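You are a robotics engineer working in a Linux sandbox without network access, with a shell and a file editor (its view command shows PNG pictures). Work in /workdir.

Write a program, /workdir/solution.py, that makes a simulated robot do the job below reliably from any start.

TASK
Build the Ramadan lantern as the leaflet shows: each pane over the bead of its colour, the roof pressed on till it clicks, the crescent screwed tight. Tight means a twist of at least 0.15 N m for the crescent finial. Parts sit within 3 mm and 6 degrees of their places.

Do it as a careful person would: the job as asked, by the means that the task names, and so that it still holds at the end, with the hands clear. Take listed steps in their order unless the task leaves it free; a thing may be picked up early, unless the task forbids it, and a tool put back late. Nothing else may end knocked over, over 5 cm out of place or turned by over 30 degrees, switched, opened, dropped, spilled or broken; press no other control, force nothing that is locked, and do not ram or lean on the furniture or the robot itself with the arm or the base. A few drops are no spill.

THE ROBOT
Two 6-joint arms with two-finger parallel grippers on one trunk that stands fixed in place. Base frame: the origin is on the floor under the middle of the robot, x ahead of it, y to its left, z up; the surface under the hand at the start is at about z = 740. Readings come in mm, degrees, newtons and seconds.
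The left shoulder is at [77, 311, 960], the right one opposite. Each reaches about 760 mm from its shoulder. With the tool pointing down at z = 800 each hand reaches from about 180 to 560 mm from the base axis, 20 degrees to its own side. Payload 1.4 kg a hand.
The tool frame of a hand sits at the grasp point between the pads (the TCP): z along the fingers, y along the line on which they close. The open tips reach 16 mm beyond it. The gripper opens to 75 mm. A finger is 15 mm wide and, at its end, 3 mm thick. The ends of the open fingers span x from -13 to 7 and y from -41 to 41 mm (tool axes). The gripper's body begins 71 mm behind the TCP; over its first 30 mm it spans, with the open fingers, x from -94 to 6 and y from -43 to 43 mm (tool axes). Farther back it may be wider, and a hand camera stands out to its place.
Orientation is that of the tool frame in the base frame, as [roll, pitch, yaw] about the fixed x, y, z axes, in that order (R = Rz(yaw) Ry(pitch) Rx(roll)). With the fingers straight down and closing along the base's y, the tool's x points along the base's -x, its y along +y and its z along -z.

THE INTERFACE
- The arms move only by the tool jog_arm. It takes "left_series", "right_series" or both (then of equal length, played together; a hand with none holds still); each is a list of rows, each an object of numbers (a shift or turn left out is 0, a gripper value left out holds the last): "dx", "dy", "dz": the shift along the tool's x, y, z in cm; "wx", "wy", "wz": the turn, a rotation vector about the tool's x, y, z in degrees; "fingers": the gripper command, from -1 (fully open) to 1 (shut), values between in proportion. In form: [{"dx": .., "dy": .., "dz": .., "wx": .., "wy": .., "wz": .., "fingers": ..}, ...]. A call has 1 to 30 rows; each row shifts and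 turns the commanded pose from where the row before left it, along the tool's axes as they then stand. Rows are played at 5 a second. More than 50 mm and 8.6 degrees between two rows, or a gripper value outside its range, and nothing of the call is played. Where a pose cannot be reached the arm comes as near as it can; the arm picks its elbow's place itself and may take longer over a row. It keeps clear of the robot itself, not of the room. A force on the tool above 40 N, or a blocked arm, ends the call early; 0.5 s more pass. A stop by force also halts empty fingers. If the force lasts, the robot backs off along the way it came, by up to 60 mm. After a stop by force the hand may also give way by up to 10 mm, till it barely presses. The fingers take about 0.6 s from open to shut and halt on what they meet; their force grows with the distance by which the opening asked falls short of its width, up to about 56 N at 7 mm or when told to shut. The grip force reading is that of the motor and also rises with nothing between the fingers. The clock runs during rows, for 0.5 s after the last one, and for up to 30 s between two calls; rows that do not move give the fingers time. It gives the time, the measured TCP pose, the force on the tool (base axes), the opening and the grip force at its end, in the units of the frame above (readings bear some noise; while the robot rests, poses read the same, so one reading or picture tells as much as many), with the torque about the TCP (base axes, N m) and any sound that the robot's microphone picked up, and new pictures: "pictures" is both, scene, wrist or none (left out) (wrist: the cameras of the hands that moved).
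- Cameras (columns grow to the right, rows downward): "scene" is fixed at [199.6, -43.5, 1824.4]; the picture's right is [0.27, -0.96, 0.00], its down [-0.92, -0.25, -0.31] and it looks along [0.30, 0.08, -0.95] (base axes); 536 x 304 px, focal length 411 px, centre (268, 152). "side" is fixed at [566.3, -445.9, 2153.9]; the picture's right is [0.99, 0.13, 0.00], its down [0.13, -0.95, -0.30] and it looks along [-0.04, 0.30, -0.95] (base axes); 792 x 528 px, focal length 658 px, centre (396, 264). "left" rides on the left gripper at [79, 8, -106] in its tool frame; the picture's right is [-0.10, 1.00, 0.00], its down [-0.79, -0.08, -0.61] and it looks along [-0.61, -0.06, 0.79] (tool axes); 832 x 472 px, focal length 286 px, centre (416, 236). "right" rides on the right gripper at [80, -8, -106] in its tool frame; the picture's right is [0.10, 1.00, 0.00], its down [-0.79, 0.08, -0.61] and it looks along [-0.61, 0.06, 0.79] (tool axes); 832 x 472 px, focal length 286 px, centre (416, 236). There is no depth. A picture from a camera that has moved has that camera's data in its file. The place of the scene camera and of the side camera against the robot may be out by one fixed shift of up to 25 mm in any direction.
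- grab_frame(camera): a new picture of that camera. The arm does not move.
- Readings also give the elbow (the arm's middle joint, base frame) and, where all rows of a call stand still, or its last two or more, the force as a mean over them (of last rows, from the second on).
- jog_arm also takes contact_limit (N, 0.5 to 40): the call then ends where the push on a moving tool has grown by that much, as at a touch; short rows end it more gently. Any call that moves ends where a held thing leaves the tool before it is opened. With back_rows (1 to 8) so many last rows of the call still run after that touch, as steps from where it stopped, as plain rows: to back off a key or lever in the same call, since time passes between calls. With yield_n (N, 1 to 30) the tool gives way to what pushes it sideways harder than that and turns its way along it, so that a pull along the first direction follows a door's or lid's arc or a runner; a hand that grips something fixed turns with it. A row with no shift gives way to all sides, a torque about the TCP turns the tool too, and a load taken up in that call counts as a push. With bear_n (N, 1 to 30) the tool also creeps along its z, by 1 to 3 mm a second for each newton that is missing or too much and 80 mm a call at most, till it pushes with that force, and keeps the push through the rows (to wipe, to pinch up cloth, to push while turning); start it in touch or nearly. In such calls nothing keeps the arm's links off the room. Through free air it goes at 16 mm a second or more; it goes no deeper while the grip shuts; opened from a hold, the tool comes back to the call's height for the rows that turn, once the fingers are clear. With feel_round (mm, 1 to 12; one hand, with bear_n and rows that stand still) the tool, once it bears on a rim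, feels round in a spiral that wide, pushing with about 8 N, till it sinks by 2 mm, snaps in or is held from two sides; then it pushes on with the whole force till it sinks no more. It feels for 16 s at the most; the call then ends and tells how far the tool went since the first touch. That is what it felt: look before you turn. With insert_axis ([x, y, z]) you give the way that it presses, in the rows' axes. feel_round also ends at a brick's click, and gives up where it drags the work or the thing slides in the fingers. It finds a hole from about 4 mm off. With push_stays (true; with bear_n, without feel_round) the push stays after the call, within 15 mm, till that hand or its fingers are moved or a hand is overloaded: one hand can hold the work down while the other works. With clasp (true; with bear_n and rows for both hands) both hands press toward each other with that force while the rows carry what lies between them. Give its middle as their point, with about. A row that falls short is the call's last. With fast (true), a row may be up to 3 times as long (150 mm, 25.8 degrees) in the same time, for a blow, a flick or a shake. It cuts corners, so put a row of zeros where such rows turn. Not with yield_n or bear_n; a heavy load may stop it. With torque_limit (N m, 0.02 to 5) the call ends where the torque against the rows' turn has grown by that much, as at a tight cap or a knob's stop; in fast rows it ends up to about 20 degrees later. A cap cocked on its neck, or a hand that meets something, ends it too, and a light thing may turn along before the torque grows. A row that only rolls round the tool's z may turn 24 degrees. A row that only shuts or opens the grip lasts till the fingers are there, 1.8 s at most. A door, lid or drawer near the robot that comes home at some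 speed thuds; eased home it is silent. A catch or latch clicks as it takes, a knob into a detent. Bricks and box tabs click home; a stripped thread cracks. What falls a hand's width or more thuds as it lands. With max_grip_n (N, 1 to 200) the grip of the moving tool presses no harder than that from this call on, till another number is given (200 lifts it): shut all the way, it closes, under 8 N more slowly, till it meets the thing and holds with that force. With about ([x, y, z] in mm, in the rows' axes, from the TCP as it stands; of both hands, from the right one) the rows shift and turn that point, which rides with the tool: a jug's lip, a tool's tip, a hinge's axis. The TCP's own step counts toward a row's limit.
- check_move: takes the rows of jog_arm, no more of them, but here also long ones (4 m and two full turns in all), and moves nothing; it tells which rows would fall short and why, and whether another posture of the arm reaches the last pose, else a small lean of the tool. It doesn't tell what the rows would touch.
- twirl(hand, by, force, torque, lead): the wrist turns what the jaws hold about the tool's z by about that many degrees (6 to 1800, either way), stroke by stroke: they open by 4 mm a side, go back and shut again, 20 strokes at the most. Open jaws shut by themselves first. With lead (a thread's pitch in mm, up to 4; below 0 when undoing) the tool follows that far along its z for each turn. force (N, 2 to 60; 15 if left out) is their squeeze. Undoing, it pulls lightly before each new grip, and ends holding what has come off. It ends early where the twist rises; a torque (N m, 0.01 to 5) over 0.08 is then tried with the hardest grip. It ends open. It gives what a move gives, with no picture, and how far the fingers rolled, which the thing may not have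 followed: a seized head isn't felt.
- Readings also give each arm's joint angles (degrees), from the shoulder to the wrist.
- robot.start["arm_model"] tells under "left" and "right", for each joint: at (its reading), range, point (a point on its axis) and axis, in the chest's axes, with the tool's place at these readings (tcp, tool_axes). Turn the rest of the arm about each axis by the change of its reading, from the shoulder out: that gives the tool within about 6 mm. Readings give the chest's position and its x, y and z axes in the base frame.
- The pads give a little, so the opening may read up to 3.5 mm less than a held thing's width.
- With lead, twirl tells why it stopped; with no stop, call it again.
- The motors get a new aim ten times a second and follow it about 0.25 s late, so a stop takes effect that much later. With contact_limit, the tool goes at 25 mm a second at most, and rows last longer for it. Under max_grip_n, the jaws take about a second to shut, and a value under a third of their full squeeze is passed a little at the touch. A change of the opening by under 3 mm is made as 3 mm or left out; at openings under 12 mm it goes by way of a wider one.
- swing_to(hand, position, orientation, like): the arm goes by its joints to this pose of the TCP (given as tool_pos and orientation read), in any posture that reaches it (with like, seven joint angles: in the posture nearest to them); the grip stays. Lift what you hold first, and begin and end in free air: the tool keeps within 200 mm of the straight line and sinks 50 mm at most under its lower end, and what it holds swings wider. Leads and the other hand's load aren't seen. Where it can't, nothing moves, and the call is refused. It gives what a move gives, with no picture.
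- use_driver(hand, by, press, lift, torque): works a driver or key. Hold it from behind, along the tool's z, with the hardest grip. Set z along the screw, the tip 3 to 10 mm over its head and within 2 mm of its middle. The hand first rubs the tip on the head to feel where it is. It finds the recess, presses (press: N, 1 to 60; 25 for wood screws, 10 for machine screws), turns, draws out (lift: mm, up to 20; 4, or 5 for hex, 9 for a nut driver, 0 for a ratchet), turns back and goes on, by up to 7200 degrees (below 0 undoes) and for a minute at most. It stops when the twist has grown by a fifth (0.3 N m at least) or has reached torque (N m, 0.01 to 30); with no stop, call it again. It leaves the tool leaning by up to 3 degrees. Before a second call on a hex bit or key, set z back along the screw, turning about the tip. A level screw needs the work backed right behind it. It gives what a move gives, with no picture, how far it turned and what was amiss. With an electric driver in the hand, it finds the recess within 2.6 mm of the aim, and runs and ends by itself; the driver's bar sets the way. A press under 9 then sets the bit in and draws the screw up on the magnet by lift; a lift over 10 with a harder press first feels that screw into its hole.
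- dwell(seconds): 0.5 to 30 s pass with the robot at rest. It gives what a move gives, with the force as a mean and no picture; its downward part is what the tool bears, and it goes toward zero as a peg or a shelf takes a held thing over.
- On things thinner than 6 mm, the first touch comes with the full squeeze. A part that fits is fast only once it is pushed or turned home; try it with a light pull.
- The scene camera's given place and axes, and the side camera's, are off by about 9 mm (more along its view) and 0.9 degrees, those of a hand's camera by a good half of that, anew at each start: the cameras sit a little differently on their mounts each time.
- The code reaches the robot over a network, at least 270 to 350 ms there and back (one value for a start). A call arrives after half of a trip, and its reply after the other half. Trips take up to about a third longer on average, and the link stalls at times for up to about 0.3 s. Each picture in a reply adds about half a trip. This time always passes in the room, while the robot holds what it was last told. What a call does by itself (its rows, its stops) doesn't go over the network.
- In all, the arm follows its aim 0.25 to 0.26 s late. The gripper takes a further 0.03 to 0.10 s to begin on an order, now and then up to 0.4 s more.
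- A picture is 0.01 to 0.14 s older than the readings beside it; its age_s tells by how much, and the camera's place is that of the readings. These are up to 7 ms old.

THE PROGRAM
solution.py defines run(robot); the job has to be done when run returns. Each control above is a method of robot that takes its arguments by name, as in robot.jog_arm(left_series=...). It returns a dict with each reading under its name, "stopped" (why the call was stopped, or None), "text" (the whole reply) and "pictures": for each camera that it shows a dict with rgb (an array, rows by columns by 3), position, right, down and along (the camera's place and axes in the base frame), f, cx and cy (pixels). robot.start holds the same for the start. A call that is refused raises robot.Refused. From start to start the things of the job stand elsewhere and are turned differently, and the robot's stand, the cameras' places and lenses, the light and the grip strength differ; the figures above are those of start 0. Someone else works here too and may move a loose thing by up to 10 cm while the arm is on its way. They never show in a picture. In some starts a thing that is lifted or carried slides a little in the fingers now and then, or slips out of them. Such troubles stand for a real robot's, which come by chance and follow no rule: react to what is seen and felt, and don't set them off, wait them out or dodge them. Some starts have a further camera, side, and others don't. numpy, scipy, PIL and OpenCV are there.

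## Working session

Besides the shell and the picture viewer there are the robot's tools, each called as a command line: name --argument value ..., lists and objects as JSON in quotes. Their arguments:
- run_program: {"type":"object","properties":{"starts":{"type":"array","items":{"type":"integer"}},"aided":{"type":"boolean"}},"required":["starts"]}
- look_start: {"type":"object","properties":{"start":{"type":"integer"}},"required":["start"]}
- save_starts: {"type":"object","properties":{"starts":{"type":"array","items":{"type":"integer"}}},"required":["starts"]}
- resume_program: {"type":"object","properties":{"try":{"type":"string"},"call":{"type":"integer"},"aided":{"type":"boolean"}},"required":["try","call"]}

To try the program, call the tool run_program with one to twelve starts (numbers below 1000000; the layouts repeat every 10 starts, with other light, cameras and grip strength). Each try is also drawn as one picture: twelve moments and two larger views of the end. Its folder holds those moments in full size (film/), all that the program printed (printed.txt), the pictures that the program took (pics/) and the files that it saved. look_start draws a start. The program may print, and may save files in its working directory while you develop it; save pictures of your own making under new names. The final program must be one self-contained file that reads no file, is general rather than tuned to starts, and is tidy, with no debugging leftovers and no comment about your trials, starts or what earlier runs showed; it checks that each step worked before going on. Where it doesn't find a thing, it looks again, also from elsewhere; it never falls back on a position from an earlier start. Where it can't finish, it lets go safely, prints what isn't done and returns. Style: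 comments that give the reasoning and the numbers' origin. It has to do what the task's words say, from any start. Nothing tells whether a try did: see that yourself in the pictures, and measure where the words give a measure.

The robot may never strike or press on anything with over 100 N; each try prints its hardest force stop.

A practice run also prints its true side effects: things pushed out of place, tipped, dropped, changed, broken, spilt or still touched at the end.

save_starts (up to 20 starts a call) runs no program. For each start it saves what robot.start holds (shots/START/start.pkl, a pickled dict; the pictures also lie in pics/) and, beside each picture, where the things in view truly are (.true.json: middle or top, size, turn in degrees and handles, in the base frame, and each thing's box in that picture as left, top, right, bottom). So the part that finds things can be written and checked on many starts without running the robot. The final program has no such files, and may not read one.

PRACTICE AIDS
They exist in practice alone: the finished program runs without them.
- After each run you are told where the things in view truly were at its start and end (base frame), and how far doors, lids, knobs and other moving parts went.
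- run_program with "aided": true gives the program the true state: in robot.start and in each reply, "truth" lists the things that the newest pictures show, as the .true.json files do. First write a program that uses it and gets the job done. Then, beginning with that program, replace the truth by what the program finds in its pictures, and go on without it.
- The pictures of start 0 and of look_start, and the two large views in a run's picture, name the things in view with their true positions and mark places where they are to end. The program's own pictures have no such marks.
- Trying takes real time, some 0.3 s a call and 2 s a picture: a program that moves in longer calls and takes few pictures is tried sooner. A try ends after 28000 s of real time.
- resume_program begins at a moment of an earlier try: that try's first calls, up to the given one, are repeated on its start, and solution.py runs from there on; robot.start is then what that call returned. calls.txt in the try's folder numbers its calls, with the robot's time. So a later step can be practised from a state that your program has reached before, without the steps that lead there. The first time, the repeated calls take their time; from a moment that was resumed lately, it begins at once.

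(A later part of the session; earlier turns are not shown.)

```bash
cd /workdir/dev; cat src/a_geometry.py src/b_shapes.py
```

```text
"""Builds the Ramadan lantern in the leaflet's order: candle, panes, roof, dome, crescent.

The arms are soft and their readings are some degrees off, while the fits are a millimetre or two.
So every part is measured by fitting its edges to a wrist picture, both where it lies and again in
the fingers, and is then moved against the lantern as that same picture shows it.

Lengths are in mm, angles in degrees, forces in N. A pose is a 4 x 4 matrix in the base frame.
"""
import contextlib
import copy
import itertools
import math
from collections import namedtuple
from dataclasses import dataclass

import cv2
import numpy as np
from scipy.optimize import least_squares
from scipy.spatial import ConvexHull

TABLE = 740.0  # the top's height, from the task
UP, ZERO = np.array([0.0, 0.0, 1.0]), np.zeros(3)


class Failed(Exception):
    """A try did not work; another one may."""


class Lost(Exception):
    """A step cannot be done."""


# ---------------------------------------------------------------- geometry

def norm(v):
    return float(np.linalg.norm(v))


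def unit(v):
    return np.asarray(v, float) / norm(v)


def clamp(cosine):
    return min(1.0, max(-1.0, cosine))


def shift(*p):
    T = np.eye(4)
    T[:len(p), 3] = p
    return T


def turn(*rotation_vector):
    T = np.eye(4)
    T[:3, :3] = cv2.Rodrigues(np.radians(np.array(rotation_vector, float)))[0]
    return T


def rx(a):
    return turn(a, 0, 0)


def ry(a):
    return turn(0, a, 0)


def rz(a):
    return turn(0, 0, a)


def axes(x, y, z, origin):
    T = np.eye(4)
    T[:3] = np.transpose([x, y, z, origin])
    return T


def inverse(T):
    return axes(*T[:3, :3], -T[:3, :3].T @ T[:3, 3])


def apply(T, points):
    return np.asarray(points, float) @ T[:3, :3].T + T[:3, 3]


def step(x):
    """The pose for a shift and a rotation vector; the inverse of amounts()."""
    return shift(*x[:3]) @ turn(*x[3:])


def amounts(T):
    return np.r_[T[:3, 3], np.degrees(cv2.Rodrigues(T[:3, :3].copy())[0].ravel())]


def heading(v):
    return math.degrees(math.atan2(v[1], v[0]))


def angle(a, b):
    return math.degrees(math.acos(clamp(unit(a) @ unit(b))))


def wrap(a, period=360):
    return (a + period / 2) % period - period / 2


def swing(a, b):
    """The least turn that takes direction a to direction b."""
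    across = np.cross(a, b)
    return turn(*across * angle(a, b) / max(norm(across), 1e-9))


def about(point, T):
    """The turn T made about a point."""
    return shift(*point) @ T @ shift(*-np.asarray(point))


# ---------------------------------------------------------------- shapes

GLASS = ('red', 'green', 'blue')  # in the leaflet's order
PAINTS = (*GLASS, 'brass', 'copper', 'wax')


class Shape:
    """A rigid thing: points along its edges, spots of known colour, and the convex solids that can hide them."""

    def __init__(self, name, height):
        self.name = name
        self.middle = np.array([0, 0, height / 2])
        self.marks = np.zeros((0, 5, 3))
        self.limbs = np.zeros((0, 7))  # radius, height, slope and tone of a turned surface
        self.spots = np.zeros((0, 4))  # a point on the surface and its place in PAINTS
        self.solids = []

    def mark(self, point, direction, facing=(ZERO, ZERO), tone=ZERO):
        """An edge point. It shows only from the side of both facing normals.

        tone, where it is known, is how the colour changes across the edge toward its right-hand side.
        """
        self.marks = np.r_[self.marks, [[point, unit(direction), tone, *facing]]]

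    def line(self, a, b, count, T=np.eye(4)):
        a, b = apply(T, [a, b])
        for f in (np.arange(count) + 0.5) / count:
            self.mark(a + f * (b - a), b - a)

    def circle(self, radius, z, count, T=np.eye(4)):
        for a in np.arange(count) * 360 / count:
            self.mark(apply(T @ rz(a), [radius, 0, z]), (T @ rz(a))[:3, 1])

    def plate_edge(self, point, outward, half, tone=ZERO):
        """A point on the outline of a plate in the x-z plane: its near corner, or the far one where the wall shows."""
        for face in (np.array([0, 1.0, 0]), np.array([0, -1.0, 0])):
            for wall in (1, -1):
                self.mark(point - wall * half * face, np.cross(outward, face), (face, wall * outward), tone)

    def paint(self, name, points, around=1):
        """Spots of one colour, repeated so many times round the axis."""
        for a in np.arange(around) * 360 / around:
            self.spots = np.r_[self.spots, np.c_[apply(rz(a), points), [PAINTS.index(name)] * len(points)]]

    def solid(self, corners, T=np.eye(4)):
        planes = ConvexHull(apply(T, corners)).equations
        self.solids.append(planes[np.unique(planes.round(3), axis=0, return_index=True)[1]])

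    def box(self, xs, ys, zs):
        self.solid([(x, y, z) for x in xs for y in ys for z in zs])

    def turned(self, profile, count, tone=ZERO):
        """A convex body of revolution from (radius, height) pairs; its outline depends on the eye."""
        for a, b in zip(np.array(profile, float), np.array(profile[1:], float)):
            along = [[*(a + f * (b - a)), *unit(b - a), *tone] for f in (np.arange(count) + 0.5) / count]
            self.limbs = np.r_[self.limbs, along]
        self.solid([apply(rz(a), [r, 0, z]) for a in range(0, 360, 20) for r, z in profile])

    def joined(self, other, T, edges):
        """This shape with another one fixed to it at T; a turned surface has to stand on the axis."""
        s = copy.copy(self)
        s.solids = self.solids + [planes @ inverse(T) for planes in other.solids]
        s.spots = np.r_[self.spots, np.c_[apply(T, other.spots[:, :3]), other.spots[:, 3]]]
        if edges:
            marks = other.marks.copy()
            marks[:, 0], marks[:, [1, 3, 4]] = apply(T, marks[:, 0]), marks[:, [1, 3, 4]] @ T[:3, :3].T
            s.marks, s.limbs = np.r_[s.marks, marks], np.r_[s.limbs, other.limbs + [0, T[2, 3], 0, 0, 0, 0, 0]]
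        return s

    def points(self):
        """Points along all edges, and on the axis of the turned surfaces."""
        return np.r_[self.marks[:, 0], np.outer(self.limbs[:, 1], UP)]

    def gaps(self, points):
        """About how far each point lies outside the solids."""
        return np.min([(points @ planes[:, :3].T + planes[:, 3]).max(1) for planes in self.solids], axis=0)

    def edges(self, eye):
        """Point, direction and tone of each edge point that faces an eye given in the thing's own axes."""
        facing = np.einsum('nkj,nj->nk', self.marks[:, 3:], eye - self.marks[:, 0]).min(1) >= 0
        found = [self.marks[facing, :3]]
        r, z, dr, dz = self.limbs.T[:4]
        grazing = (r + dr / dz * (eye[2] - z)) / max(norm(eye[:2]), 1e-6)
        r, z, dr, dz, tone, grazing = (v[abs(grazing) < 1] for v in (r, z, dr, dz, self.limbs[:, 4:], grazing))
        for side in (1, -1):
            a = math.atan2(eye[1], eye[0]) + side * np.arccos(grazing)
            c, s = np.cos(a), np.sin(a)
            found.append(np.c_[r * c, r * s, z, dr * c, dr * s, dz, -side * tone].reshape(-1, 3, 3))
        return np.concatenate(found)

    def hides(self, eye, points, grow):
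        """Which points lie behind the solids, these being grown by so much."""
        hidden = np.zeros(len(points), bool)
        for planes in self.solids:
            rate = (points - eye) @ planes[:, :3].T + 1e-9
            cross = (grow - planes[:, :3] @ eye - planes[:, 3]) / rate
            enter = np.where(rate < 0, cross, 0).max(1)
            hidden |= enter < np.minimum(np.where(rate > 0, cross, 1).min(1), 1)
        return hidden


# All sizes below were measured on the parts. Each part's origin is the middle of its underside.
# The six faces of the frame and of the roof look along y, turned by multiples of 60 degrees.
HEX = math.tan(math.pi / 6)  # half a side for each mm of apothem
FLOOR, POST_TOP, PANE_APOTHEM = 24.0, 128.0, 52.0
PANE_HEIGHT, CANDLE_HEIGHT, DOME_HEIGHT = 102.0, 86.0, 42.0
ROOF_STEP, STUD_TIP = 61.3, 112.0
# Heights in the lantern. The crescent's nut drops 8 onto the stud and is then screwed down by 6.
ROOF_SEAT, DOME_SEAT, FINIAL_START, FINIAL_SEAT, NUT_GRIP = 120.0, 176.0, 224.0, 218.0, 237.0
# Changes of colour in View.tones (brightness, redness, yellowness): onto brass, onto wax, and from brass onto glass.
BRASS_TONE, WAX_TONE = unit([0, 0.25, 1]), unit([1, 0, -0.5])
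GLASS_TONES = {'red': unit([0, 1, -0.3]), 'green': unit([0, -1, -0.2]), 'blue': unit([0, -0.1, -1])}


def frame_shape():
    s = Shape('frame', POST_TOP)
    s.solid([apply(rz(60 * k), [a * HEX, a, z]) for k in range(6) for a, z in ((75, 0), (75, 6), (60, FLOOR))])
    for k in range(6):
        face = rz(60 * k)
        for a, z, count in ((75, 0, 14), (75, 6, 14), (60, FLOOR, 10)):
            s.line([-a * HEX, a, z], [a * HEX, a, z], count, face)
        s.line([75 * HEX, 75, 6], [60 * HEX, 60, FLOOR], 4, face)
        s.line([57 * HEX, 57, FLOOR], [57 * HEX, 57, POST_TOP], 14, face)
        for side in (1, -1):
            # A post holds a pane between two lips, whose tops slope inward to lead it in.
            for back, groove in ((57, 54.5), (47, 49.5)):
                lip = ((back, FLOOR), (back, POST_TOP), (0.8 * back + 0.2 * groove, POST_TOP),
                       (groove, POST_TOP - 6), (groove, FLOOR))
                s.solid([(side * x, a, z) for a, z in lip for x in (21, a * HEX)], face)
                s.line([side * 21, back, FLOOR], [side * 21, back, POST_TOP], 14, face)
                s.line([side * 21, back, POST_TOP], [side * back * HEX, back, POST_TOP], 4, face)
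            s.solid([(side * x, a, z) for a in (49.5, 54.5) for x, z in
                     ((26.5, FLOOR), (26.5, POST_TOP - 6), (a * HEX, FLOOR), (a * HEX, POST_TOP))], face)
    s.turned([(14.3, FLOOR), (14.3, 46)], 4)
    for radius, z in ((14.3, FLOOR), (14.3, 46), (12.4, 46)):
        s.circle(radius, z, 16)
    s.paint('brass', [(-22, 68, 15), (22, 68, 15), (0, 32, FLOOR), (25, 57, 60), (-25, 57, 100)], 6)
    return s


def bead(colour):
    """The bead on the frame's slope under the first face."""
    s = Shape(colour + ' bead', 0)
    s.paint(colour, [(x, 74 + y, 19 - y) for x in (-2, 2) for y in (-1.5, 1.5)])
    return s


def roof_shape():
    s = Shape('roof', STUD_TIP)
    s.solid([apply(rz(60 * k), [a * HEX, a, z]) for k in range(6) for a, z in ((61, 0), (61, 10.7), (23.2, 38.7))])
    for k in range(6):
        face = rz(60 * k)
        for z in (0, 10.7):
            s.line([-61 * HEX, 61, z], [61 * HEX, 61, z], 16, face)
        s.line([61 * HEX, 61, 0], [61 * HEX, 61, 10.7], 2, face)
        s.line([61 * HEX, 61, 10.7], [23.2 * HEX, 23.2, 38.7], 12, face)
        for a, z, row in ((50.7, 18.5, (-14, 0, 14)), (41.8, 25.1, (-7, 7)), (33.8, 31.1, (0,))):
            for x in row:
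                s.circle(1.7, 0, 4, face @ shift(x, a, z) @ rx(-36.5))
    for radius, low, high in ((23.1, 38.7, 56), (19, 56, ROOF_STEP)):
        s.turned([(radius, low), (radius, high)], 4)
        s.circle(radius, high, 24)
    s.turned([(2.4, ROOF_STEP), (2.4, STUD_TIP - 1)], 14)
    s.paint('brass', [(-22, 56, 15), (22, 56, 15), (0, 28, 36), (0, 23.1, 48)], 6)
    return s


def dome_shape():
    s = Shape('dome', DOME_HEIGHT)
    s.turned([(23.8, 0), (26.9, 5), (27.7, 13), (28, 20.4), (24.2, 28), (17.6, 35), (8.8, DOME_HEIGHT)], 4)
    for radius, z, count in ((23.8, 0, 36), (28, 20.4, 40), (3.5, DOME_HEIGHT, 14)):
        s.circle(radius, z, count)
    s.paint('copper', [(27.7, 0, 12), (24.2, 0, 28), (14, 0, 38)], 10)
    return s


def finial_shape():
    s = Shape('finial', 54)
    s.turned([(12.2, 0), (12.2, 15)], 8)
    s.turned([(12.2, 15), (6.7, 20)], 3)
    s.turned([(6.7, 20), (2.9, 25)], 3)
    s.circle(12.2, 0, 28)
    s.circle(12.2, 15, 28)
    # The crescent is a plate in the x-z plane, bounded by an outer and an inner arc.
    for radius, z, reach, outward in ((16, 39.6, 130, 1), (12.15, 44.3, 100, -1)):
        for a in np.radians(np.linspace(-reach, reach, 22)):
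            ray = np.array([math.sin(a), 0, -math.cos(a)])
            s.plate_edge(radius * ray + z * UP, outward * ray, 1.6)
    s.paint('brass', [(12.2, 0, 4), (12.2, 0, 11), (8, 0, 19)], 6)
    s.paint('brass', [(0, 0, 28), (6, 0, 29), (11, 0, 33)], 2)
    return s


def pane_shape(colour, hidden=0.0):
    """A pane, 1 thick, in its brass rim, 3.5 wide and 3 thick; hidden is how much of its foot a rack covers."""
    s = Shape(colour + ' pane', PANE_HEIGHT)
    borders = [(np.array([x, 0, z]), unit([x, 0, 0])) for x in (-26, 26) for z in np.linspace(hidden + 6, 96, 18)]
    for z, outward in ((PANE_HEIGHT, UP), (0, -UP))[:1 if hidden else 2]:
        borders += [(np.array([x, 0, z]), outward) for x in np.linspace(-20, 20, 14)]
    for point, outward in borders:
        s.plate_edge(point, outward, 1.5, BRASS_TONE)
        for face in (np.array([0, 1.0, 0]), np.array([0, -1.0, 0])):
            for wall, depth in ((1, 1.5), (-1, 0.5)):  # the glass ends at the rim's corner, or at the foot of its wall
                s.mark(point - 3.5 * outward + depth * face, np.cross(outward, face), (face, wall * outward),
                       GLASS_TONES[colour])
    s.box((-26, 26), (-0.5, 0.5), (0, PANE_HEIGHT))
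    s.paint(colour, [(x, 1, z) for x in (-17, 0, 17) for z in np.linspace(hidden + 10, 93, 5)], 2)
    return s


def candle_shape(hidden=0.0):
    s = Shape('candle', CANDLE_HEIGHT)
    s.turned([(10, hidden), (10, CANDLE_HEIGHT - 2)], 24, WAX_TONE)
    s.circle(10, CANDLE_HEIGHT - 2, 16)
    s.circle(7.6, CANDLE_HEIGHT, 24)
    s.paint('wax', [(10, 0, z) for z in np.linspace(hidden + 8, 78, 5)], 6)
    if not hidden:
        s.circle(10, 0, 24)
    return s


def wick_shape():
    s = Shape('wick', CANDLE_HEIGHT)
    s.turned([(0.8, CANDLE_HEIGHT + 1), (0.8, CANDLE_HEIGHT + 6)], 12)
    s.solids = candle_shape().solids
    return s


def hand_shape(width):
    """The fingers' outlines as the hand's own camera sees them, and what of the hand blocks its view."""
    s = Shape('hand', 0)
    outline = ((-37.3, 0, -30), (-7.6, 0, 14.2), (5.6, 0, 15), (5.6, 2.7, 15), (8.1, 5.9, -14.8), (9.8, 18.7, -50))
    for side in (1, -1):
        finger = np.diag([1.0, side, 1, 1]) @ shift(0, width / 2)
        for a, b, count in zip(outline, outline[1:], (14, 4, 2, 10, 12)):
            s.line(a, b, count, finger)
        s.solid([*outline, (-7.6, 2.7, 14.2), (-64, 0, -70), (11, 0, -70), (11, 22, -70)], finger)
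    s.box((-94, 12), (-60, 60), (-170, -64))
    return s


def body_shape():
    """What stands behind the fingers: the gripper's body as the task gives it, the wrist, and the camera on its rod."""
    s = Shape('body', 0)
    s.box((-94, 8), (-45, 45), (-101, -71))
    s.box((-80, -10), (-35, 35), (-220, -101))
    s.box((-10, 80), (-14, 14), (-135, -105))
    s.box((66, 104), (-24, 24), (-135, -92))
    s.line([-94, 0, -71], [104, 0, -106], 12)
    return s


BODY = body_shape()
FRAME, ROOF, DOME, FINIAL = frame_shape(), roof_shape(), dome_shape(), finial_shape()
CANDLE, HELD_UP_CANDLE, WICK = candle_shape(), candle_shape(20), wick_shape()
PANES = {colour: pane_shape(colour) for colour in GLASS}
RACKED_PANES = {colour: pane_shape(colour, 20) for colour in GLASS}
```

```bash
cd /workdir/dev; cat src/c_vision.py
```

```text
# ---------------------------------------------------------------- vision

# score: the share of the expected edges that are there, 0 to 1; count: how many edge points were in view;
# info: the inverse covariance of the pose, for steps in the thing's own axes.
Fit = namedtuple('Fit', 'pose score count info')
NO_FIT = Fit(None, 0.0, 0, None)
FAR_EDGE = 690  # beyond this x the arms take nothing, and the leaflet's drawings and the groceries begin


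def best_fit(fits):
    return max(fits, key=lambda fit: fit.score, default=NO_FIT)


def colour_cast(rgb):
    """How much too red and too yellow a wrist picture is. The gripper, dark at its foot, serves as a grey card."""
    height, width, _ = rgb.shape
    patch = np.log(cv2.blur(rgb[height * 7 // 10:, width * 3 // 8:width * 5 // 8].astype(np.float32), (5, 5)) + 4)
    r, g, b = np.median(patch[patch.sum(2) <= np.median(patch.sum(2))], axis=0)
    # It reads 0.07 and 0.24 under the room's lamps; brighter things take on four fifths of a change in that.
    return 0.8 * (r - g - 0.07), 0.8 * ((r + g) / 2 - b - 0.24)


class View:
    """One wrist picture, with the camera's pose and the things known to stand in the way."""

    def __init__(self, picture, camera, cast=(0, 0)):
        self.rgb = picture['rgb']
        self.f = picture['f']
        self.centre = np.array([picture['cx'], picture['cy']]) - 0.5
        self.camera = camera
        self.blockers = []  # (shape, pose)
        self.maps = {}
        # Logarithms make an edge as strong in shadow as in light; the offset keeps dark grain down.
        # Brass on wood differs more in hue than in brightness, so two colour channels join in.
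        r, g, b = np.moveaxis(np.log(cv2.GaussianBlur(self.rgb.astype(np.float32), (0, 0), 0.6) + 18), 2, 0)
        self.tones = np.dstack([(r + g + b) / 3, 1.4 * (r - g), 1.2 * ((r + g) / 2 - b)])
        # Ratios of the channels hardly change with the light. The bounds lie midway between the materials;
        # wood, at up to 0.5 in redness and 0.45 of its yellowness, falls between brass and copper.
        # Glass lets its ground shine through: over wood, green turns olive and blue turns mauve.
        r, g, b = np.moveaxis(np.log(cv2.GaussianBlur(self.rgb.astype(np.float32), (0, 0), 1.0) + 4), 2, 0)
        red, yellow = r - g - cast[0], (r + g) / 2 - b - cast[1]
        self.paints = np.array([(red > 0.6) & (red > 0.75 * yellow),
                                (red < np.clip(0.35 * yellow - 0.33, -0.33, -0.08)) & (yellow > -0.3),
                                (yellow < np.clip(red - 0.22, -0.3, 0.1)) & (red < 0.6),
                                (yellow > 0.85) & (red > -0.1) & (red < 0.37 * yellow),
                                (red > 0.57) & (red > 0.42 * yellow) & (red < 0.75 * yellow),
                                (abs(red - 0.08) < 0.15) & (abs(yellow - 0.25) < 0.35) & (g > 3.7)])

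    def pixels(self, local):
        return local[..., :2] / local[..., 2:] * self.f + self.centre

    def shows(self, points):
        """Which base-frame points are in the picture with nothing known in front of them."""
        local = apply(inverse(self.camera), points)
        u = self.pixels(local)
        shown = (local[:, 2] > 15) & (u > 2).all(1) & (u < np.array(self.rgb.shape[1::-1]) - 3).all(1)
        for shape, T in self.blockers:
            back = inverse(T)
            shown[shown] = ~shape.hides(apply(back, self.camera[:3, 3]), apply(back, points[shown]), 1.0)
        return shown

    def edges(self, shape, T, solid=True):
        """The visible edge points of a shape at pose T: own coordinates, pixels, pixel normals and tones."""
        seen = inverse(self.camera) @ T
        eye = inverse(seen)[:3, 3]
        marks = shape.edges(eye)
        marks = marks[self.shows(apply(T, marks[:, 0]))]
        if solid:
            marks = marks[~shape.hides(eye, marks[:, 0], -0.25)]
        return (marks[:, 0], *self.project(seen, marks), marks[:, 2])

    def project(self, seen, marks):
        u = self.pixels(apply(seen, marks[:, 0]))
        run = self.pixels(apply(seen, marks[:, 0] + 0.1 * marks[:, 1])) - u
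        return u, np.c_[-run[:, 1], run[:, 0]] / (np.linalg.norm(run, axis=1)[:, None] + 1e-9)

    def colours(self, shape, T):
        """For each spot of a shape that is in view: whether the picture has its colour there."""
        spots = shape.spots[self.shows(apply(T, shape.spots[:, :3]))]
        seen = inverse(self.camera) @ T
        spots = spots[~shape.hides(inverse(seen)[:3, 3], spots[:, :3], -0.25)]
        column, row = np.rint(self.pixels(apply(seen, spots[:, :3]))).astype(int).T
        return self.paints[spots[:, 3].astype(int), row, column]

    def share(self, shape, T):
        matches = self.colours(shape, T)
        return matches.sum() / max(len(matches), 4)

    def clutter(self, spot, radius):
        """The share of a patch of the table that is hidden or differs in hue from the rest of it."""
        points = np.array([apply(shift(*spot) @ rz(a), [r, 0, 0]) for r in np.linspace(8, radius, 6) for a in range(0, 360, 15)])
        shown = self.shows(points)
        if shown.mean() < 0.5:
            return 1.0
        column, row = np.rint(self.pixels(apply(inverse(self.camera), points[shown]))).astype(int).T
        hues = self.tones[row, column, 1:]
        return float((np.linalg.norm(hues - np.median(hues, axis=0), axis=1) > 0.3).mean() + 0.1 * (1 - shown.mean()))

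    def peaks(self, u, normals, tones, reach):
        """The four strongest edges along each normal: offsets in pixels and strengths from 0 to 1."""
        offsets = np.arange(-reach - 1, reach + 1.01, 0.5)
        across = u[:, None] + offsets[:, None] * normals[:, None]
        profile = 0
        for along in (-1.5, 0, 1.5):
            at = (across + along * normals[:, None, ::-1] * [1, -1]).astype(np.float32)
            profile = profile + cv2.remap(self.tones, at, None, cv2.INTER_CUBIC, borderMode=cv2.BORDER_REPLICATE) / 3
        change = profile[:, 2:] - profile[:, :-2]
        slope = np.where(tones.any(1)[:, None], np.einsum('nkj,nj->nk', change, tones), np.linalg.norm(change, axis=2))
        before, here, after = slope[:, :-2], slope[:, 1:-1], slope[:, 2:]
        tops = np.where((here > before) & (here >= after) & (here > 0), here, 0)
        best = np.argsort(-tops, 1)[:, :4]
        tops, before, here, after = (np.take_along_axis(v, best, 1) for v in (tops, before, here, after))
        between = 0.25 * (before - after) / np.minimum(before - 2 * here + after, -1e-6)
        return offsets[2:-2][best] + between, tops ** 2 / (tops ** 2 + 0.07 ** 2)  # grain stays under 0.07

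    def fit(self, shape, guess, spread=4.0, doubt=(10, 10, 10, 4, 4, 4), solid=True, pivot=np.eye(4)):
        """Pulls a shape onto the picture's edges, first from spread pixels away, then from ever nearer.

        doubt is how far the guess may be out, as a step in the axes of a pivot that is fixed to the thing.
        """
        scaled = np.array([amounts(inverse(pivot) @ step(x / 10) @ pivot) * 10 / doubt for x in np.eye(6)])
        T, prior = guess, scaled @ scaled.T
        for sigma in np.geomspace(spread, 0.9, 2 + int(2.2 * math.log(spread))):
            points, u, normals, tones = self.edges(shape, T, solid)
            if len(points) < 12:
                return NO_FIT
            offsets, strengths = self.peaks(u, normals, tones, max(3, round(2.5 * sigma)))
            for _ in range(4):
                seen = inverse(self.camera) @ T
                local = apply(seen, points)
                gaps = offsets - ((self.pixels(local) - u) * normals).sum(1)[:, None]
                pull = strengths * np.exp(-0.5 * (gaps / sigma) ** 2)
                total = pull.sum(1)
                error, weight = (pull * gaps).sum(1) / (total + 1e-9), total / (total + 0.2)
                rate = np.c_[normals, -(normals * local[:, :2]).sum(1) / local[:, 2]]
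                rate = rate * (self.f / local[:, 2:]) @ seen[:3, :3]
                # Neighbouring points err together, so each counts for a quarter.
                jacobian = np.c_[rate, np.radians(np.cross(points, rate))] / (2 * sigma)
                info = jacobian.T @ (jacobian * weight[:, None])
                drive = jacobian.T @ (weight * error) / (2 * sigma) - prior @ amounts(inverse(guess) @ T)
                T = T @ step(np.linalg.solve(info + prior, drive))
        return Fit(T, float(np.minimum(pull.max(1) / 0.8, 1).mean()), len(points), info)

    def refit(self, shape, guess, doubt, good, tries):
        """Fits from the guess and, unless that is good, from poses scattered within the doubt about its middle."""
        best, dice = self.fit(shape, guess, 4, doubt), np.random.default_rng(0)
        for _ in range(tries):
            if best.score > good:
                break
            start = guess @ about(shape.middle, step(dice.normal(0, 0.6, 6) * doubt))
            best = best_fit([best, self.fit(shape, start, 8, doubt)])
        return best

    def edge_map(self, tone):
        """For 16 directions and at half size: how much more a pixel lies near such an edge than its surroundings."""
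        if tone not in self.maps:
            smooth = cv2.GaussianBlur(self.tones, (0, 0), 0.8)
            gx, gy = (cv2.Sobel(smooth, cv2.CV_32F, *order) / 8 for order in ((1, 0), (0, 1)))
            maps = []
            for a in np.arange(16) * math.pi / 8:
                across, along = gx * math.cos(a) + gy * math.sin(a), gy * math.cos(a) - gx * math.sin(a)
                if any(tone):
                    slope = across @ np.float32(tone) - abs(along @ np.float32(tone))
                else:
                    slope = np.linalg.norm(across, axis=2) - np.linalg.norm(along, axis=2)
                slope = np.maximum(slope, 0) ** 2
                near = cv2.dilate(slope / (slope + 0.05 ** 2), np.ones((3, 3)))[::2, ::2]
                near = cv2.GaussianBlur(near, (0, 0), 0.8) - 0.8 * cv2.blur(near, (15, 15))
                maps.append(np.pad(near[1:-1, 1:-1], 1))
            self.maps[tone] = np.array(maps)
        return self.maps[tone]

    def search(self, shape, stances, around, radius, keep=8):
        """Likely poses of a shape: each stance (a pose with its middle over the origin) is slid over the table.

        Its outline is worked out once for each 60 mm square that has its colour, then only shifted in the picture.
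        """
        back, found = inverse(self.camera), []
        slides = np.mgrid[-30:30:2.5, -30:30:2.5].reshape(2, -1).T
        squares = 60.0 * np.arange(-round(radius / 60), round(radius / 60) + 1)
        paint = np.pad(self.paints[int(shape.spots[0, 3]), 2:-2, 2:-2], 2)[::2, ::2]

        def gather(maps, layers, u, moves):
            at = np.rint(u / 2).astype(np.int32)
            column, row = (np.clip(at[:, k, None] + moves[:, k], 0, maps.shape[-1 - k] - 1) for k in (0, 1))
            return maps.ravel()[(layers * maps.shape[-2] + row) * maps.shape[-1] + column].sum(0)

        for x, y in ((around[0] + x, around[1] + y) for x in squares for y in squares if math.hypot(x, y) < radius + 42):
            middle = apply(shift(x, y) @ stances[0], shape.middle)
            local = apply(back, middle + np.c_[slides, np.zeros(len(slides))])
            if local[:, 2].min() < 40:
                continue
            moves = np.rint((self.pixels(local) - self.pixels(apply(back, middle))) / 2).astype(np.int32)
            free = None
            for stance in stances:
                seen = back @ shift(x, y) @ stance
                eye, spots = inverse(seen)[:3, 3], shape.spots[shape.spots[:, 3] == shape.spots[0, 3], :3]
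                spots = spots[~shape.hides(eye, spots, -0.25)]
                painted = gather(paint, 0, self.pixels(apply(seen, spots)), moves) / max(len(spots), 4)
                if painted.max() < 0.35:
                    continue
                if free is None:
                    free = self.shows(apply(self.camera, local)) & (apply(self.camera, local)[:, 0] < FAR_EDGE)
                if not free.any():
                    break
                marks = shape.edges(eye)
                marks = marks[::1 + len(marks) // 200]
                marks = marks[~shape.hides(eye, marks[:, 0], -0.25)]
                u, normals = self.project(seen, marks)
                bins = np.rint(np.arctan2(normals[:, 1], normals[:, 0]) * 8 / math.pi).astype(np.int32)[:, None] % 16
                total = 0
                for tone in set(map(tuple, marks[:, 2])):
                    some = (marks[:, 2] == tone).all(1)
                    total = total + gather(self.edge_map(tone), bins[some], u[some], moves)
                total = free * (total / max(len(marks), 30) + 0.1) * np.minimum(painted, 0.7)
                found.append((total.max(), shift(*slides[total.argmax()] + (x, y)) @ stance))
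        return [T for _, T in sorted(found, key=lambda entry: -entry[0])[:keep]]
```

```bash
cd /workdir/dev; cat src/d_arm.py
```

```text
# ---------------------------------------------------------------- one arm

# Link sizes from robot.start["arm_model"]: the shoulder stands 20 off the first axis, the forearm is
# bent by 13.76 degrees, and the TCP lies 44.5 beside the last axis.
SHOULDER_OUT, UPPER_ARM, FOREARM, FOREARM_BEND, WRIST, HAND, TCP_ASIDE = 20, 264, 252.2, 13.76, 74, 166.1, 44.5
JOINT_MIDDLES, JOINT_SPANS = np.array([0, 30, 0, 0, 0, 0]), np.array([120, 88, 165, 88, 88, 118])
# Friction leaves each joint about this far behind its command (degrees, command less reading at rest).
FRICTION = np.array([0.22, 0.52, 0.46, 0.33, 0.28, 0.26])
STIFFNESS = np.array([80, 80, 80, 10, 10, 10])  # N m per radian, from the force and the lag when pressing
OPEN = 75.0
# The corners of the gripper's body, from the task, and of the camera's housing.
BULK = np.array([*itertools.product((-94, -44, 6), (-43, 0, 43), (-71, -101)),
                 *apply(shift(80, 0, -106) @ ry(-37.6), list(itertools.product((-24, 24), (-32, 0, 32), (-30, 4))))])


PAD = np.array([(-7, 0, 15), (5, 0, 15), (0, 0, 8), (0, 0, 0)])  # points between the pads, from the tips to the TCP


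def fingers(width):
    """Points on both fingers: first the eight corners of their tips, then some along their slanting edges."""
    outline = [(6, 0, 16), (-8, 0, 16), (6, 3, 16), (-8, 3, 16)]
    for z in range(-8, -60, -10):
        outline += [(0.66 * z - 18, 4, z), (9, 3, z), (9, 3 - 0.3 * z, z)]
    return np.array([(x, side * (y + width / 2), z) for x, y, z in outline for side in (1, -1)])


def off_stand(T):
    """How far the hand at T is ahead of the bound at which check_move begins to warn of the robot's body."""
    x, _, z = apply(T, BULK).T
    return (x + np.maximum(z - 900, 0)).min() - 150


class Arm:
    """Moves one hand by its true pose.

    Joints here are heading, shoulder, elbow, wrist pitch, wrist yaw and roll, with the same signs for both arms.
    """

    def __init__(self, robot, side):
        self.robot, self.side = robot, side
        self.left = 1 if side == 'left' else -1
        self.base = np.array([60.6, 300.0 * self.left, 960.0])
        right, along = unit([-0.0975 * self.left, 0.995, 0]), unit([-0.609, -0.0597 * self.left, 0.791])
        self.mount = axes(right, np.cross(along, right), along, [79.5, 8 * self.left, -106.5])
        self.errors = np.zeros(9)                   # see flex()
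        self.lag = np.array([-FRICTION, FRICTION])  # command less reading after a turn backward, and forward
        self.sightings, self.casts = [], []
        self.part = None                            # what it holds
        self.gripped = self.held = None             # that part's pose in the tool's axes: as expected, and as last seen
        self.hold_score = 1.0                       # how well the expected one has fitted
        self.heard = ''
        self.read(robot.start)
        self.aim = self.reading

    # -- kinematics

    def pose_of(self, q):
        T = shift(*self.base) @ rz(q[0]) @ shift(SHOULDER_OUT) @ ry(q[1]) @ shift(0, 0, UPPER_ARM)
        T = T @ ry(q[2] - FOREARM_BEND) @ shift(0, 0, FOREARM) @ ry(q[3] + FOREARM_BEND) @ shift(0, 0, WRIST)
        return T @ rx(-q[4]) @ rz(q[5]) @ shift(TCP_ASIDE, 0, HAND)

    def joints_of(self, T):
        """The joints for a tool pose, and by how much the arm could stretch farther."""
        wrist = apply(T, [-TCP_ASIDE, 0, -HAND]) - self.base
        local = rz(-heading(wrist)) @ T
        yaw = math.degrees(math.asin(clamp(local[1, 2])))
        pitch = math.atan2(local[0, 2], local[2, 2]) % (2 * math.pi)
        out = math.hypot(*wrist[:2]) - SHOULDER_OUT - WRIST * math.sin(pitch)
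        up = wrist[2] - WRIST * math.cos(pitch)
        bend = math.acos(clamp((out ** 2 + up ** 2 - UPPER_ARM ** 2 - FOREARM ** 2) / (2 * UPPER_ARM * FOREARM)))
        lean = math.atan2(out, up) - math.atan2(FOREARM * math.sin(bend), UPPER_ARM + FOREARM * math.cos(bend))
        shoulder, elbow, pitch = math.degrees(lean), math.degrees(bend) + FOREARM_BEND, math.degrees(pitch)
        roll = heading((rx(yaw) @ ry(-pitch) @ local)[:, 0])
        q = np.array([heading(wrist), shoulder, elbow, pitch - shoulder - elbow, yaw, roll])
        return q, UPPER_ARM + FOREARM - math.hypot(out, up)

    def flex(self, q, errors):
        """True less read joints: an offset each, and a give that grows with gravity's lever."""
        upper, fore, hand = np.sin(np.radians([q[1], q[1] + q[2] - FOREARM_BEND, q[1] + q[2] + q[3]]))
        levers = np.array([0.6 * upper + 0.45 * fore + 0.15 * hand, 0.75 * fore + 0.25 * hand, hand])
        return errors[:6] + np.array([0, *errors[6:] * (levers - 0.6), 0, 0])

    def true_pose(self, q, errors=None):
        return self.pose_of(q + self.flex(q, self.errors if errors is None else errors))

    def joints_for(self, T):
        """What the joints read when the tool truly stands at T."""
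        q = self.joints_of(T)[0]
        return q - self.flex(q - self.flex(q, self.errors), self.errors)

    def room(self, T):
        """What is left at a true pose to the nearest limit: mm of stretch, degrees of a joint or mm to the stand."""
        q, stretch = self.joints_of(T)
        return min(stretch - 4, (JOINT_SPANS - abs(q - self.flex(q, self.errors) - JOINT_MIDDLES)).min(), off_stand(T))

    def ease(self, T):
        """How well a pose suits the arm; below zero it is out of reach."""
        room = self.room(T)
        return room if room < 2 else min(room, 20) * (1 - abs(self.joints_of(T)[0][4:]).sum() / 500)

    def jacobian(self, point, q):
        """How a point given in the tool's axes moves, in mm for a degree of each joint."""
        return np.array([apply(self.true_pose(q + d), point) - apply(self.true_pose(q - d), point) for d in np.eye(6) / 2]).T

    def big_joints(self, point, offset, q):
        """The step of the three big joints that moves a point of the tool by an offset."""
        rates = self.jacobian(point, q)[:, :3]
        return np.r_[np.linalg.solve(rates.T @ rates + np.eye(3), rates.T @ offset), 0, 0, 0]

    def nearest(self, T):
        """The joint readings for a true pose. Where a joint cannot go that far, the TCP still keeps its place."""
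        q, low, high = self.joints_for(T), JOINT_MIDDLES - JOINT_SPANS - 1.0, JOINT_MIDDLES + JOINT_SPANS + 1.0
        low[2] = FOREARM_BEND + 12  # short of the stretched elbow, where the arm's own solver falters
        if (np.clip(q, low, high) != q).any():
            for _ in range(5):
                q = np.clip(q, low, high)
                q += self.big_joints(ZERO, (T - self.true_pose(q))[:3, 3], q)
        return np.clip(q, low, high)

    @property
    def tool(self):
        return self.true_pose(self.q)

    @property
    def command(self):
        return self.joints_of(self.aim)[0]

    # -- talking to the robot

    def read(self, reply):
        roll, pitch, yaw = reply[self.side + '_orientation']
        self.reply = reply
        self.reading = shift(*reply[self.side + '_tool_pos']) @ rz(yaw) @ ry(pitch) @ rx(roll)
        self.q = self.joints_of(self.reading)[0]  # finer than the joint readings, which are rounded
        self.width = reply[self.side + '_width']
        self.heard += ' '.join(line for line in reply['text'].splitlines() if 'heard' in line)

    def regain_aim(self):
        """Rows are steps from the commanded pose, so where that is in doubt it is set anew to the measured one."""
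        self.aim = self.reading
        if 'now the measured' not in self.reply['text']:
            with contextlib.suppress(self.robot.Refused):
                self.read(self.robot.swing_to(hand=self.side, position=self.reply[self.side + '_tool_pos'],
                                              orientation=self.reply[self.side + '_orientation']))

    def play(self, commands, width=None, **options):
        """Sends joint commands as rows, 30 to a call. Returns whether a limit given in the options ended them."""
        for first in range(0, len(commands), 30):
            rows, aim = [], self.aim
            for pose in map(self.pose_of, commands[first:first + 30]):
                x = amounts(inverse(aim) @ pose) / [10, 10, 10, 1, 1, 1]
                rows.append(dict(zip(('dx', 'dy', 'dz', 'wx', 'wy', 'wz'), map(float, x))))
                aim = pose
            if width is not None:
                rows[0]['fingers'] = 1 - 2 * float(width) / OPEN
            sent = {name: value for name, value in options.items() if first + 30 >= len(commands) or name != 'pictures'}
            try:
                self.read(self.robot.jog_arm(**{self.side + '_series': rows}, **sent))
            except self.robot.Refused as refusal:
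                raise Failed(str(refusal)) from refusal
            self.aim = aim
            trouble = self.reply['stopped'] or ('out of reach' in self.reply['text'] and 'the arm fell short')
            if trouble:
                self.regain_aim()
                if 'amount asked' in trouble:
                    return True
                raise Failed(trouble)
            if self.part and self.width < self.part.width - 8:
                raise Failed('it slipped out of the fingers')
        return False

    def bridge(self, command, least=1):
        """Rows from the present command to this one; a row takes 50 mm and 8.6 degrees at most."""
        x = amounts(inverse(self.aim) @ self.pose_of(command))
        return list(np.linspace(self.command, command, 1 + least + int(max(norm(x[:3]) / 40, norm(x[3:]) / 7)))[1:])

    def follow(self, path, pace=1.0, **options):
        """Runs through a fine list of joint readings, leading each joint by its lag."""
        path = np.array([self.q, *path])
        poses = [self.pose_of(q) for q in path]
        moves = np.array([amounts(inverse(a) @ b) for a, b in zip(poses, poses[1:])])
        # A row is filled to about three quarters; the rest is left for the lead.
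        cost = np.maximum(np.linalg.norm(moves[:, :3], axis=1) / 34, np.linalg.norm(moves[:, 3:], axis=1) / 6.5)
        along = np.r_[0, np.cumsum(cost / pace + 1e-6)]
        # Slower rows at both ends keep the soft arm from swinging.
        speeds = np.r_[0.45, np.ones(max(0, math.ceil(along[-1] - 0.75))), 0.3]
        times = np.r_[0, np.cumsum(speeds)] / speeds.sum() * along[-1]
        rows = np.array([np.interp(times, along, joint) for joint in path.T]).T
        lead, commands, aim = np.clip(self.command - self.q, *self.lag), [], self.aim
        for before, after in zip(rows, rows[1:]):
            lead = np.where(abs(after - before) > 0.02, np.where(after > before, *self.lag[::-1]), lead)
            commands += self.bridge(after + lead)
            self.aim = self.pose_of(commands[-1])
        self.aim = aim
        stopped = self.play(commands + commands[-1:] * ('pictures' in options), **options)
        # A picture is older than its readings, so the arm has to be at rest; nearly stretched, it creeps for a second.
        if 'pictures' in options and (self.q[2] < 45 or abs(self.command - self.q).max() > 1.3):
            before = self.q
            self.play([self.command] * 2, pictures='wrist')
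            log('crept', self.q - before)
        if not stopped and pace > 0.35:  # slower moves may end in touch; the others tell how far gravity drags
            missed = np.where(np.ptp(path, axis=0) > 1.5, path[-1] - self.q, 0)
            self.lag += 0.3 * np.clip(missed, -0.6, 0.6)
        return stopped

    def go(self, *targets, **options):
        """Straight lines through true tool poses; the wrist turns by its joints, so it never winds up."""
        path, q, points = [], self.q, self.points()
        for target in targets:
            if self.room(target) < -1:
                raise Failed('a pose is out of reach')
            start, end = self.true_pose(q), self.joints_for(target)
            lows = [apply(T, points)[:, 2].min() for T in (start, target)]
            for f in np.linspace(0, 1, 13)[1:-1]:
                T = self.true_pose(q + f * (end - q))
                T[:3, 3] = (start + f * (target - start))[:3, 3]
                # As the hand turns, none of its corners may dip or swing toward the stand.
                T[2, 3] += max(0, np.interp(f, (0, 1), lows) - apply(T, points)[:, 2].min())
                T[0, 3] += max(0, -1 - off_stand(T))
                path.append(self.nearest(T))
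            path.append(end)
            q = end
        return self.follow(path, **options)

    def hold(self, **options):
        self.play([self.command], **options)

    def nudge(self, point, offset):
        """Moves a point of the tool a few mm by the three big joints alone, as the wrist's float in their friction.

        The step counts from the readings, so against something firm it builds up little force.
        """
        move = self.big_joints(point, offset, self.q)
        turning, way = abs(move) > 0.05, (move > 0).astype(int)
        aim = self.q + move
        self.play(self.bridge(np.where(turning, aim + self.lag[way, range(6)], self.command), 2))
        self.lag[way, range(6)] += np.where(turning, 0.45 * np.clip(aim - self.q, -0.5, 0.5), 0)
        self.lag = self.lag.mean(0) + np.outer([-1, 1], np.clip((self.lag[1] - self.lag[0]) / 2, 0.08, 0.9))

    def settle(self, point, target, within=0.7):
        """Brings a point of the tool onto a target in free air; its height matters less."""
        for _ in range(6):
            error = target - apply(self.tool, point)
            error[2] -= np.clip(error[2], -1, 1)
            if norm(error) < within:
                return
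            self.nudge(point, error)

    def sink(self, point, target):
        """Lowers a point of the tool in steps, steering it over the target. Returns how far above that it ends."""
        lag, gaps = self.lag.copy(), []
        for _ in range(16):
            error = target - apply(self.tool, point)
            gaps.append(-error[2])
            if gaps[-1] < 0.8 or (len(gaps) > 3 and gaps[-4] - gaps[-1] < 1.2):
                break
            self.nudge(point, np.clip(error - 0.5 * UP, [-2, -2, -3], 2))
        self.lag = lag  # what was learnt in touch does not hold in free air
        return gaps[-1]

    def press(self, point, force):
        """Builds up a force at a point of the tool by commanding each joint as far ahead as its spring needs."""
        torque = np.degrees(self.jacobian(point, self.q)).T @ force / 1000
        self.play(self.bridge(self.q + self.lag.mean(0) + np.degrees(torque / STIFFNESS), 3))

    def let_go(self, width):
        self.part = None
        self.hold(width=width)

    def check_load(self):
        """Gives the fingers time to shut. If the part is gone they open again, as they may have caught it by a stud."""
        self.read(self.robot.dwell(seconds=1.5))
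        if self.width < self.part.width - 8:
            self.let_go(self.part.opening)

    def points(self):
        """Points all round the hand and its load, in the tool's axes."""
        load = apply(self.held, self.part.shape.marks[::4, 0]) if self.part else ZERO[None]
        return np.r_[BULK, fingers(OPEN), load]

    # -- the hand's camera

    def view(self):
        """The newest picture from where the hand stands, taking one if the last reply had none."""
        if self.side not in (self.reply.get('pictures') or {}):
            self.reply['pictures'] = self.robot.grab_frame(camera=self.side)['pictures']
        picture = self.reply['pictures'][self.side]
        self.casts.append(colour_cast(picture['rgb']))
        view = View(picture, self.tool @ self.mount, np.median(self.casts, axis=0))
        view.blockers.append((hand_shape(self.width), self.tool))
        return view

    def find_camera(self):
        """The camera sits up to a centimetre off its given place; the fingers in its picture tell where."""
        for width in (50, 30, None):
            view, hand = self.view(), hand_shape(self.width)
            view.blockers = []
            starts = [shift(x, y, z) for x in (-4, 4) for y in (-5, 0, 5) for z in (-5, 5)]
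            fit = best_fit(view.fit(hand, self.tool @ s, 8, (6, 6, 6, 0.4, 0.4, 0.4), solid=False) for s in starts)
            if fit.score > 0.7:
                self.mount = inverse(fit.pose) @ view.camera
                return
            self.hold(width=width)
        print(f'The {self.side} fingers do not show clearly; going by the given place of their camera.')

    def calibrate(self, seen, info, group):
        """Refits the joints' errors with one more sighting of the frame, which stands level on the table.

        seen is its pose against the camera; sightings of one group show it at the same place.
        """
        noise = np.linalg.inv(info + 1e-6 * np.eye(6)) + np.diag([1, 1, 1, 0.06, 0.06, 0.06])
        self.sightings.append((self.q, self.mount @ seen, np.linalg.cholesky(np.linalg.inv(noise)).T, group))
        places = {g: self.true_pose(q) @ T for q, T, _, g in self.sightings}

        def misfit(x):
            out = [x[:9] / [0.5, 2, 2, 2.5, 2.5, 2.5, 1.5, 1.5, 1.5]]  # the task gives 2 to 6 degrees in all
            for q, T, weight, g in self.sightings:
                dx, dy, yaw = x[9:].reshape(-1, 3)[list(places).index(g)]
                level = shift(places[g][0, 3] + dx, places[g][1, 3] + dy, TABLE) @ rz(heading(places[g][:, 0]) + yaw)
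                out.append(weight @ amounts(inverse(level) @ self.true_pose(q, x[:9]) @ T))
            return np.concatenate(out)

        self.errors = least_squares(misfit, np.r_[self.errors, np.zeros(3 * len(places))], loss='soft_l1',
                                    f_scale=2, ftol=1e-3).x[:9]
```

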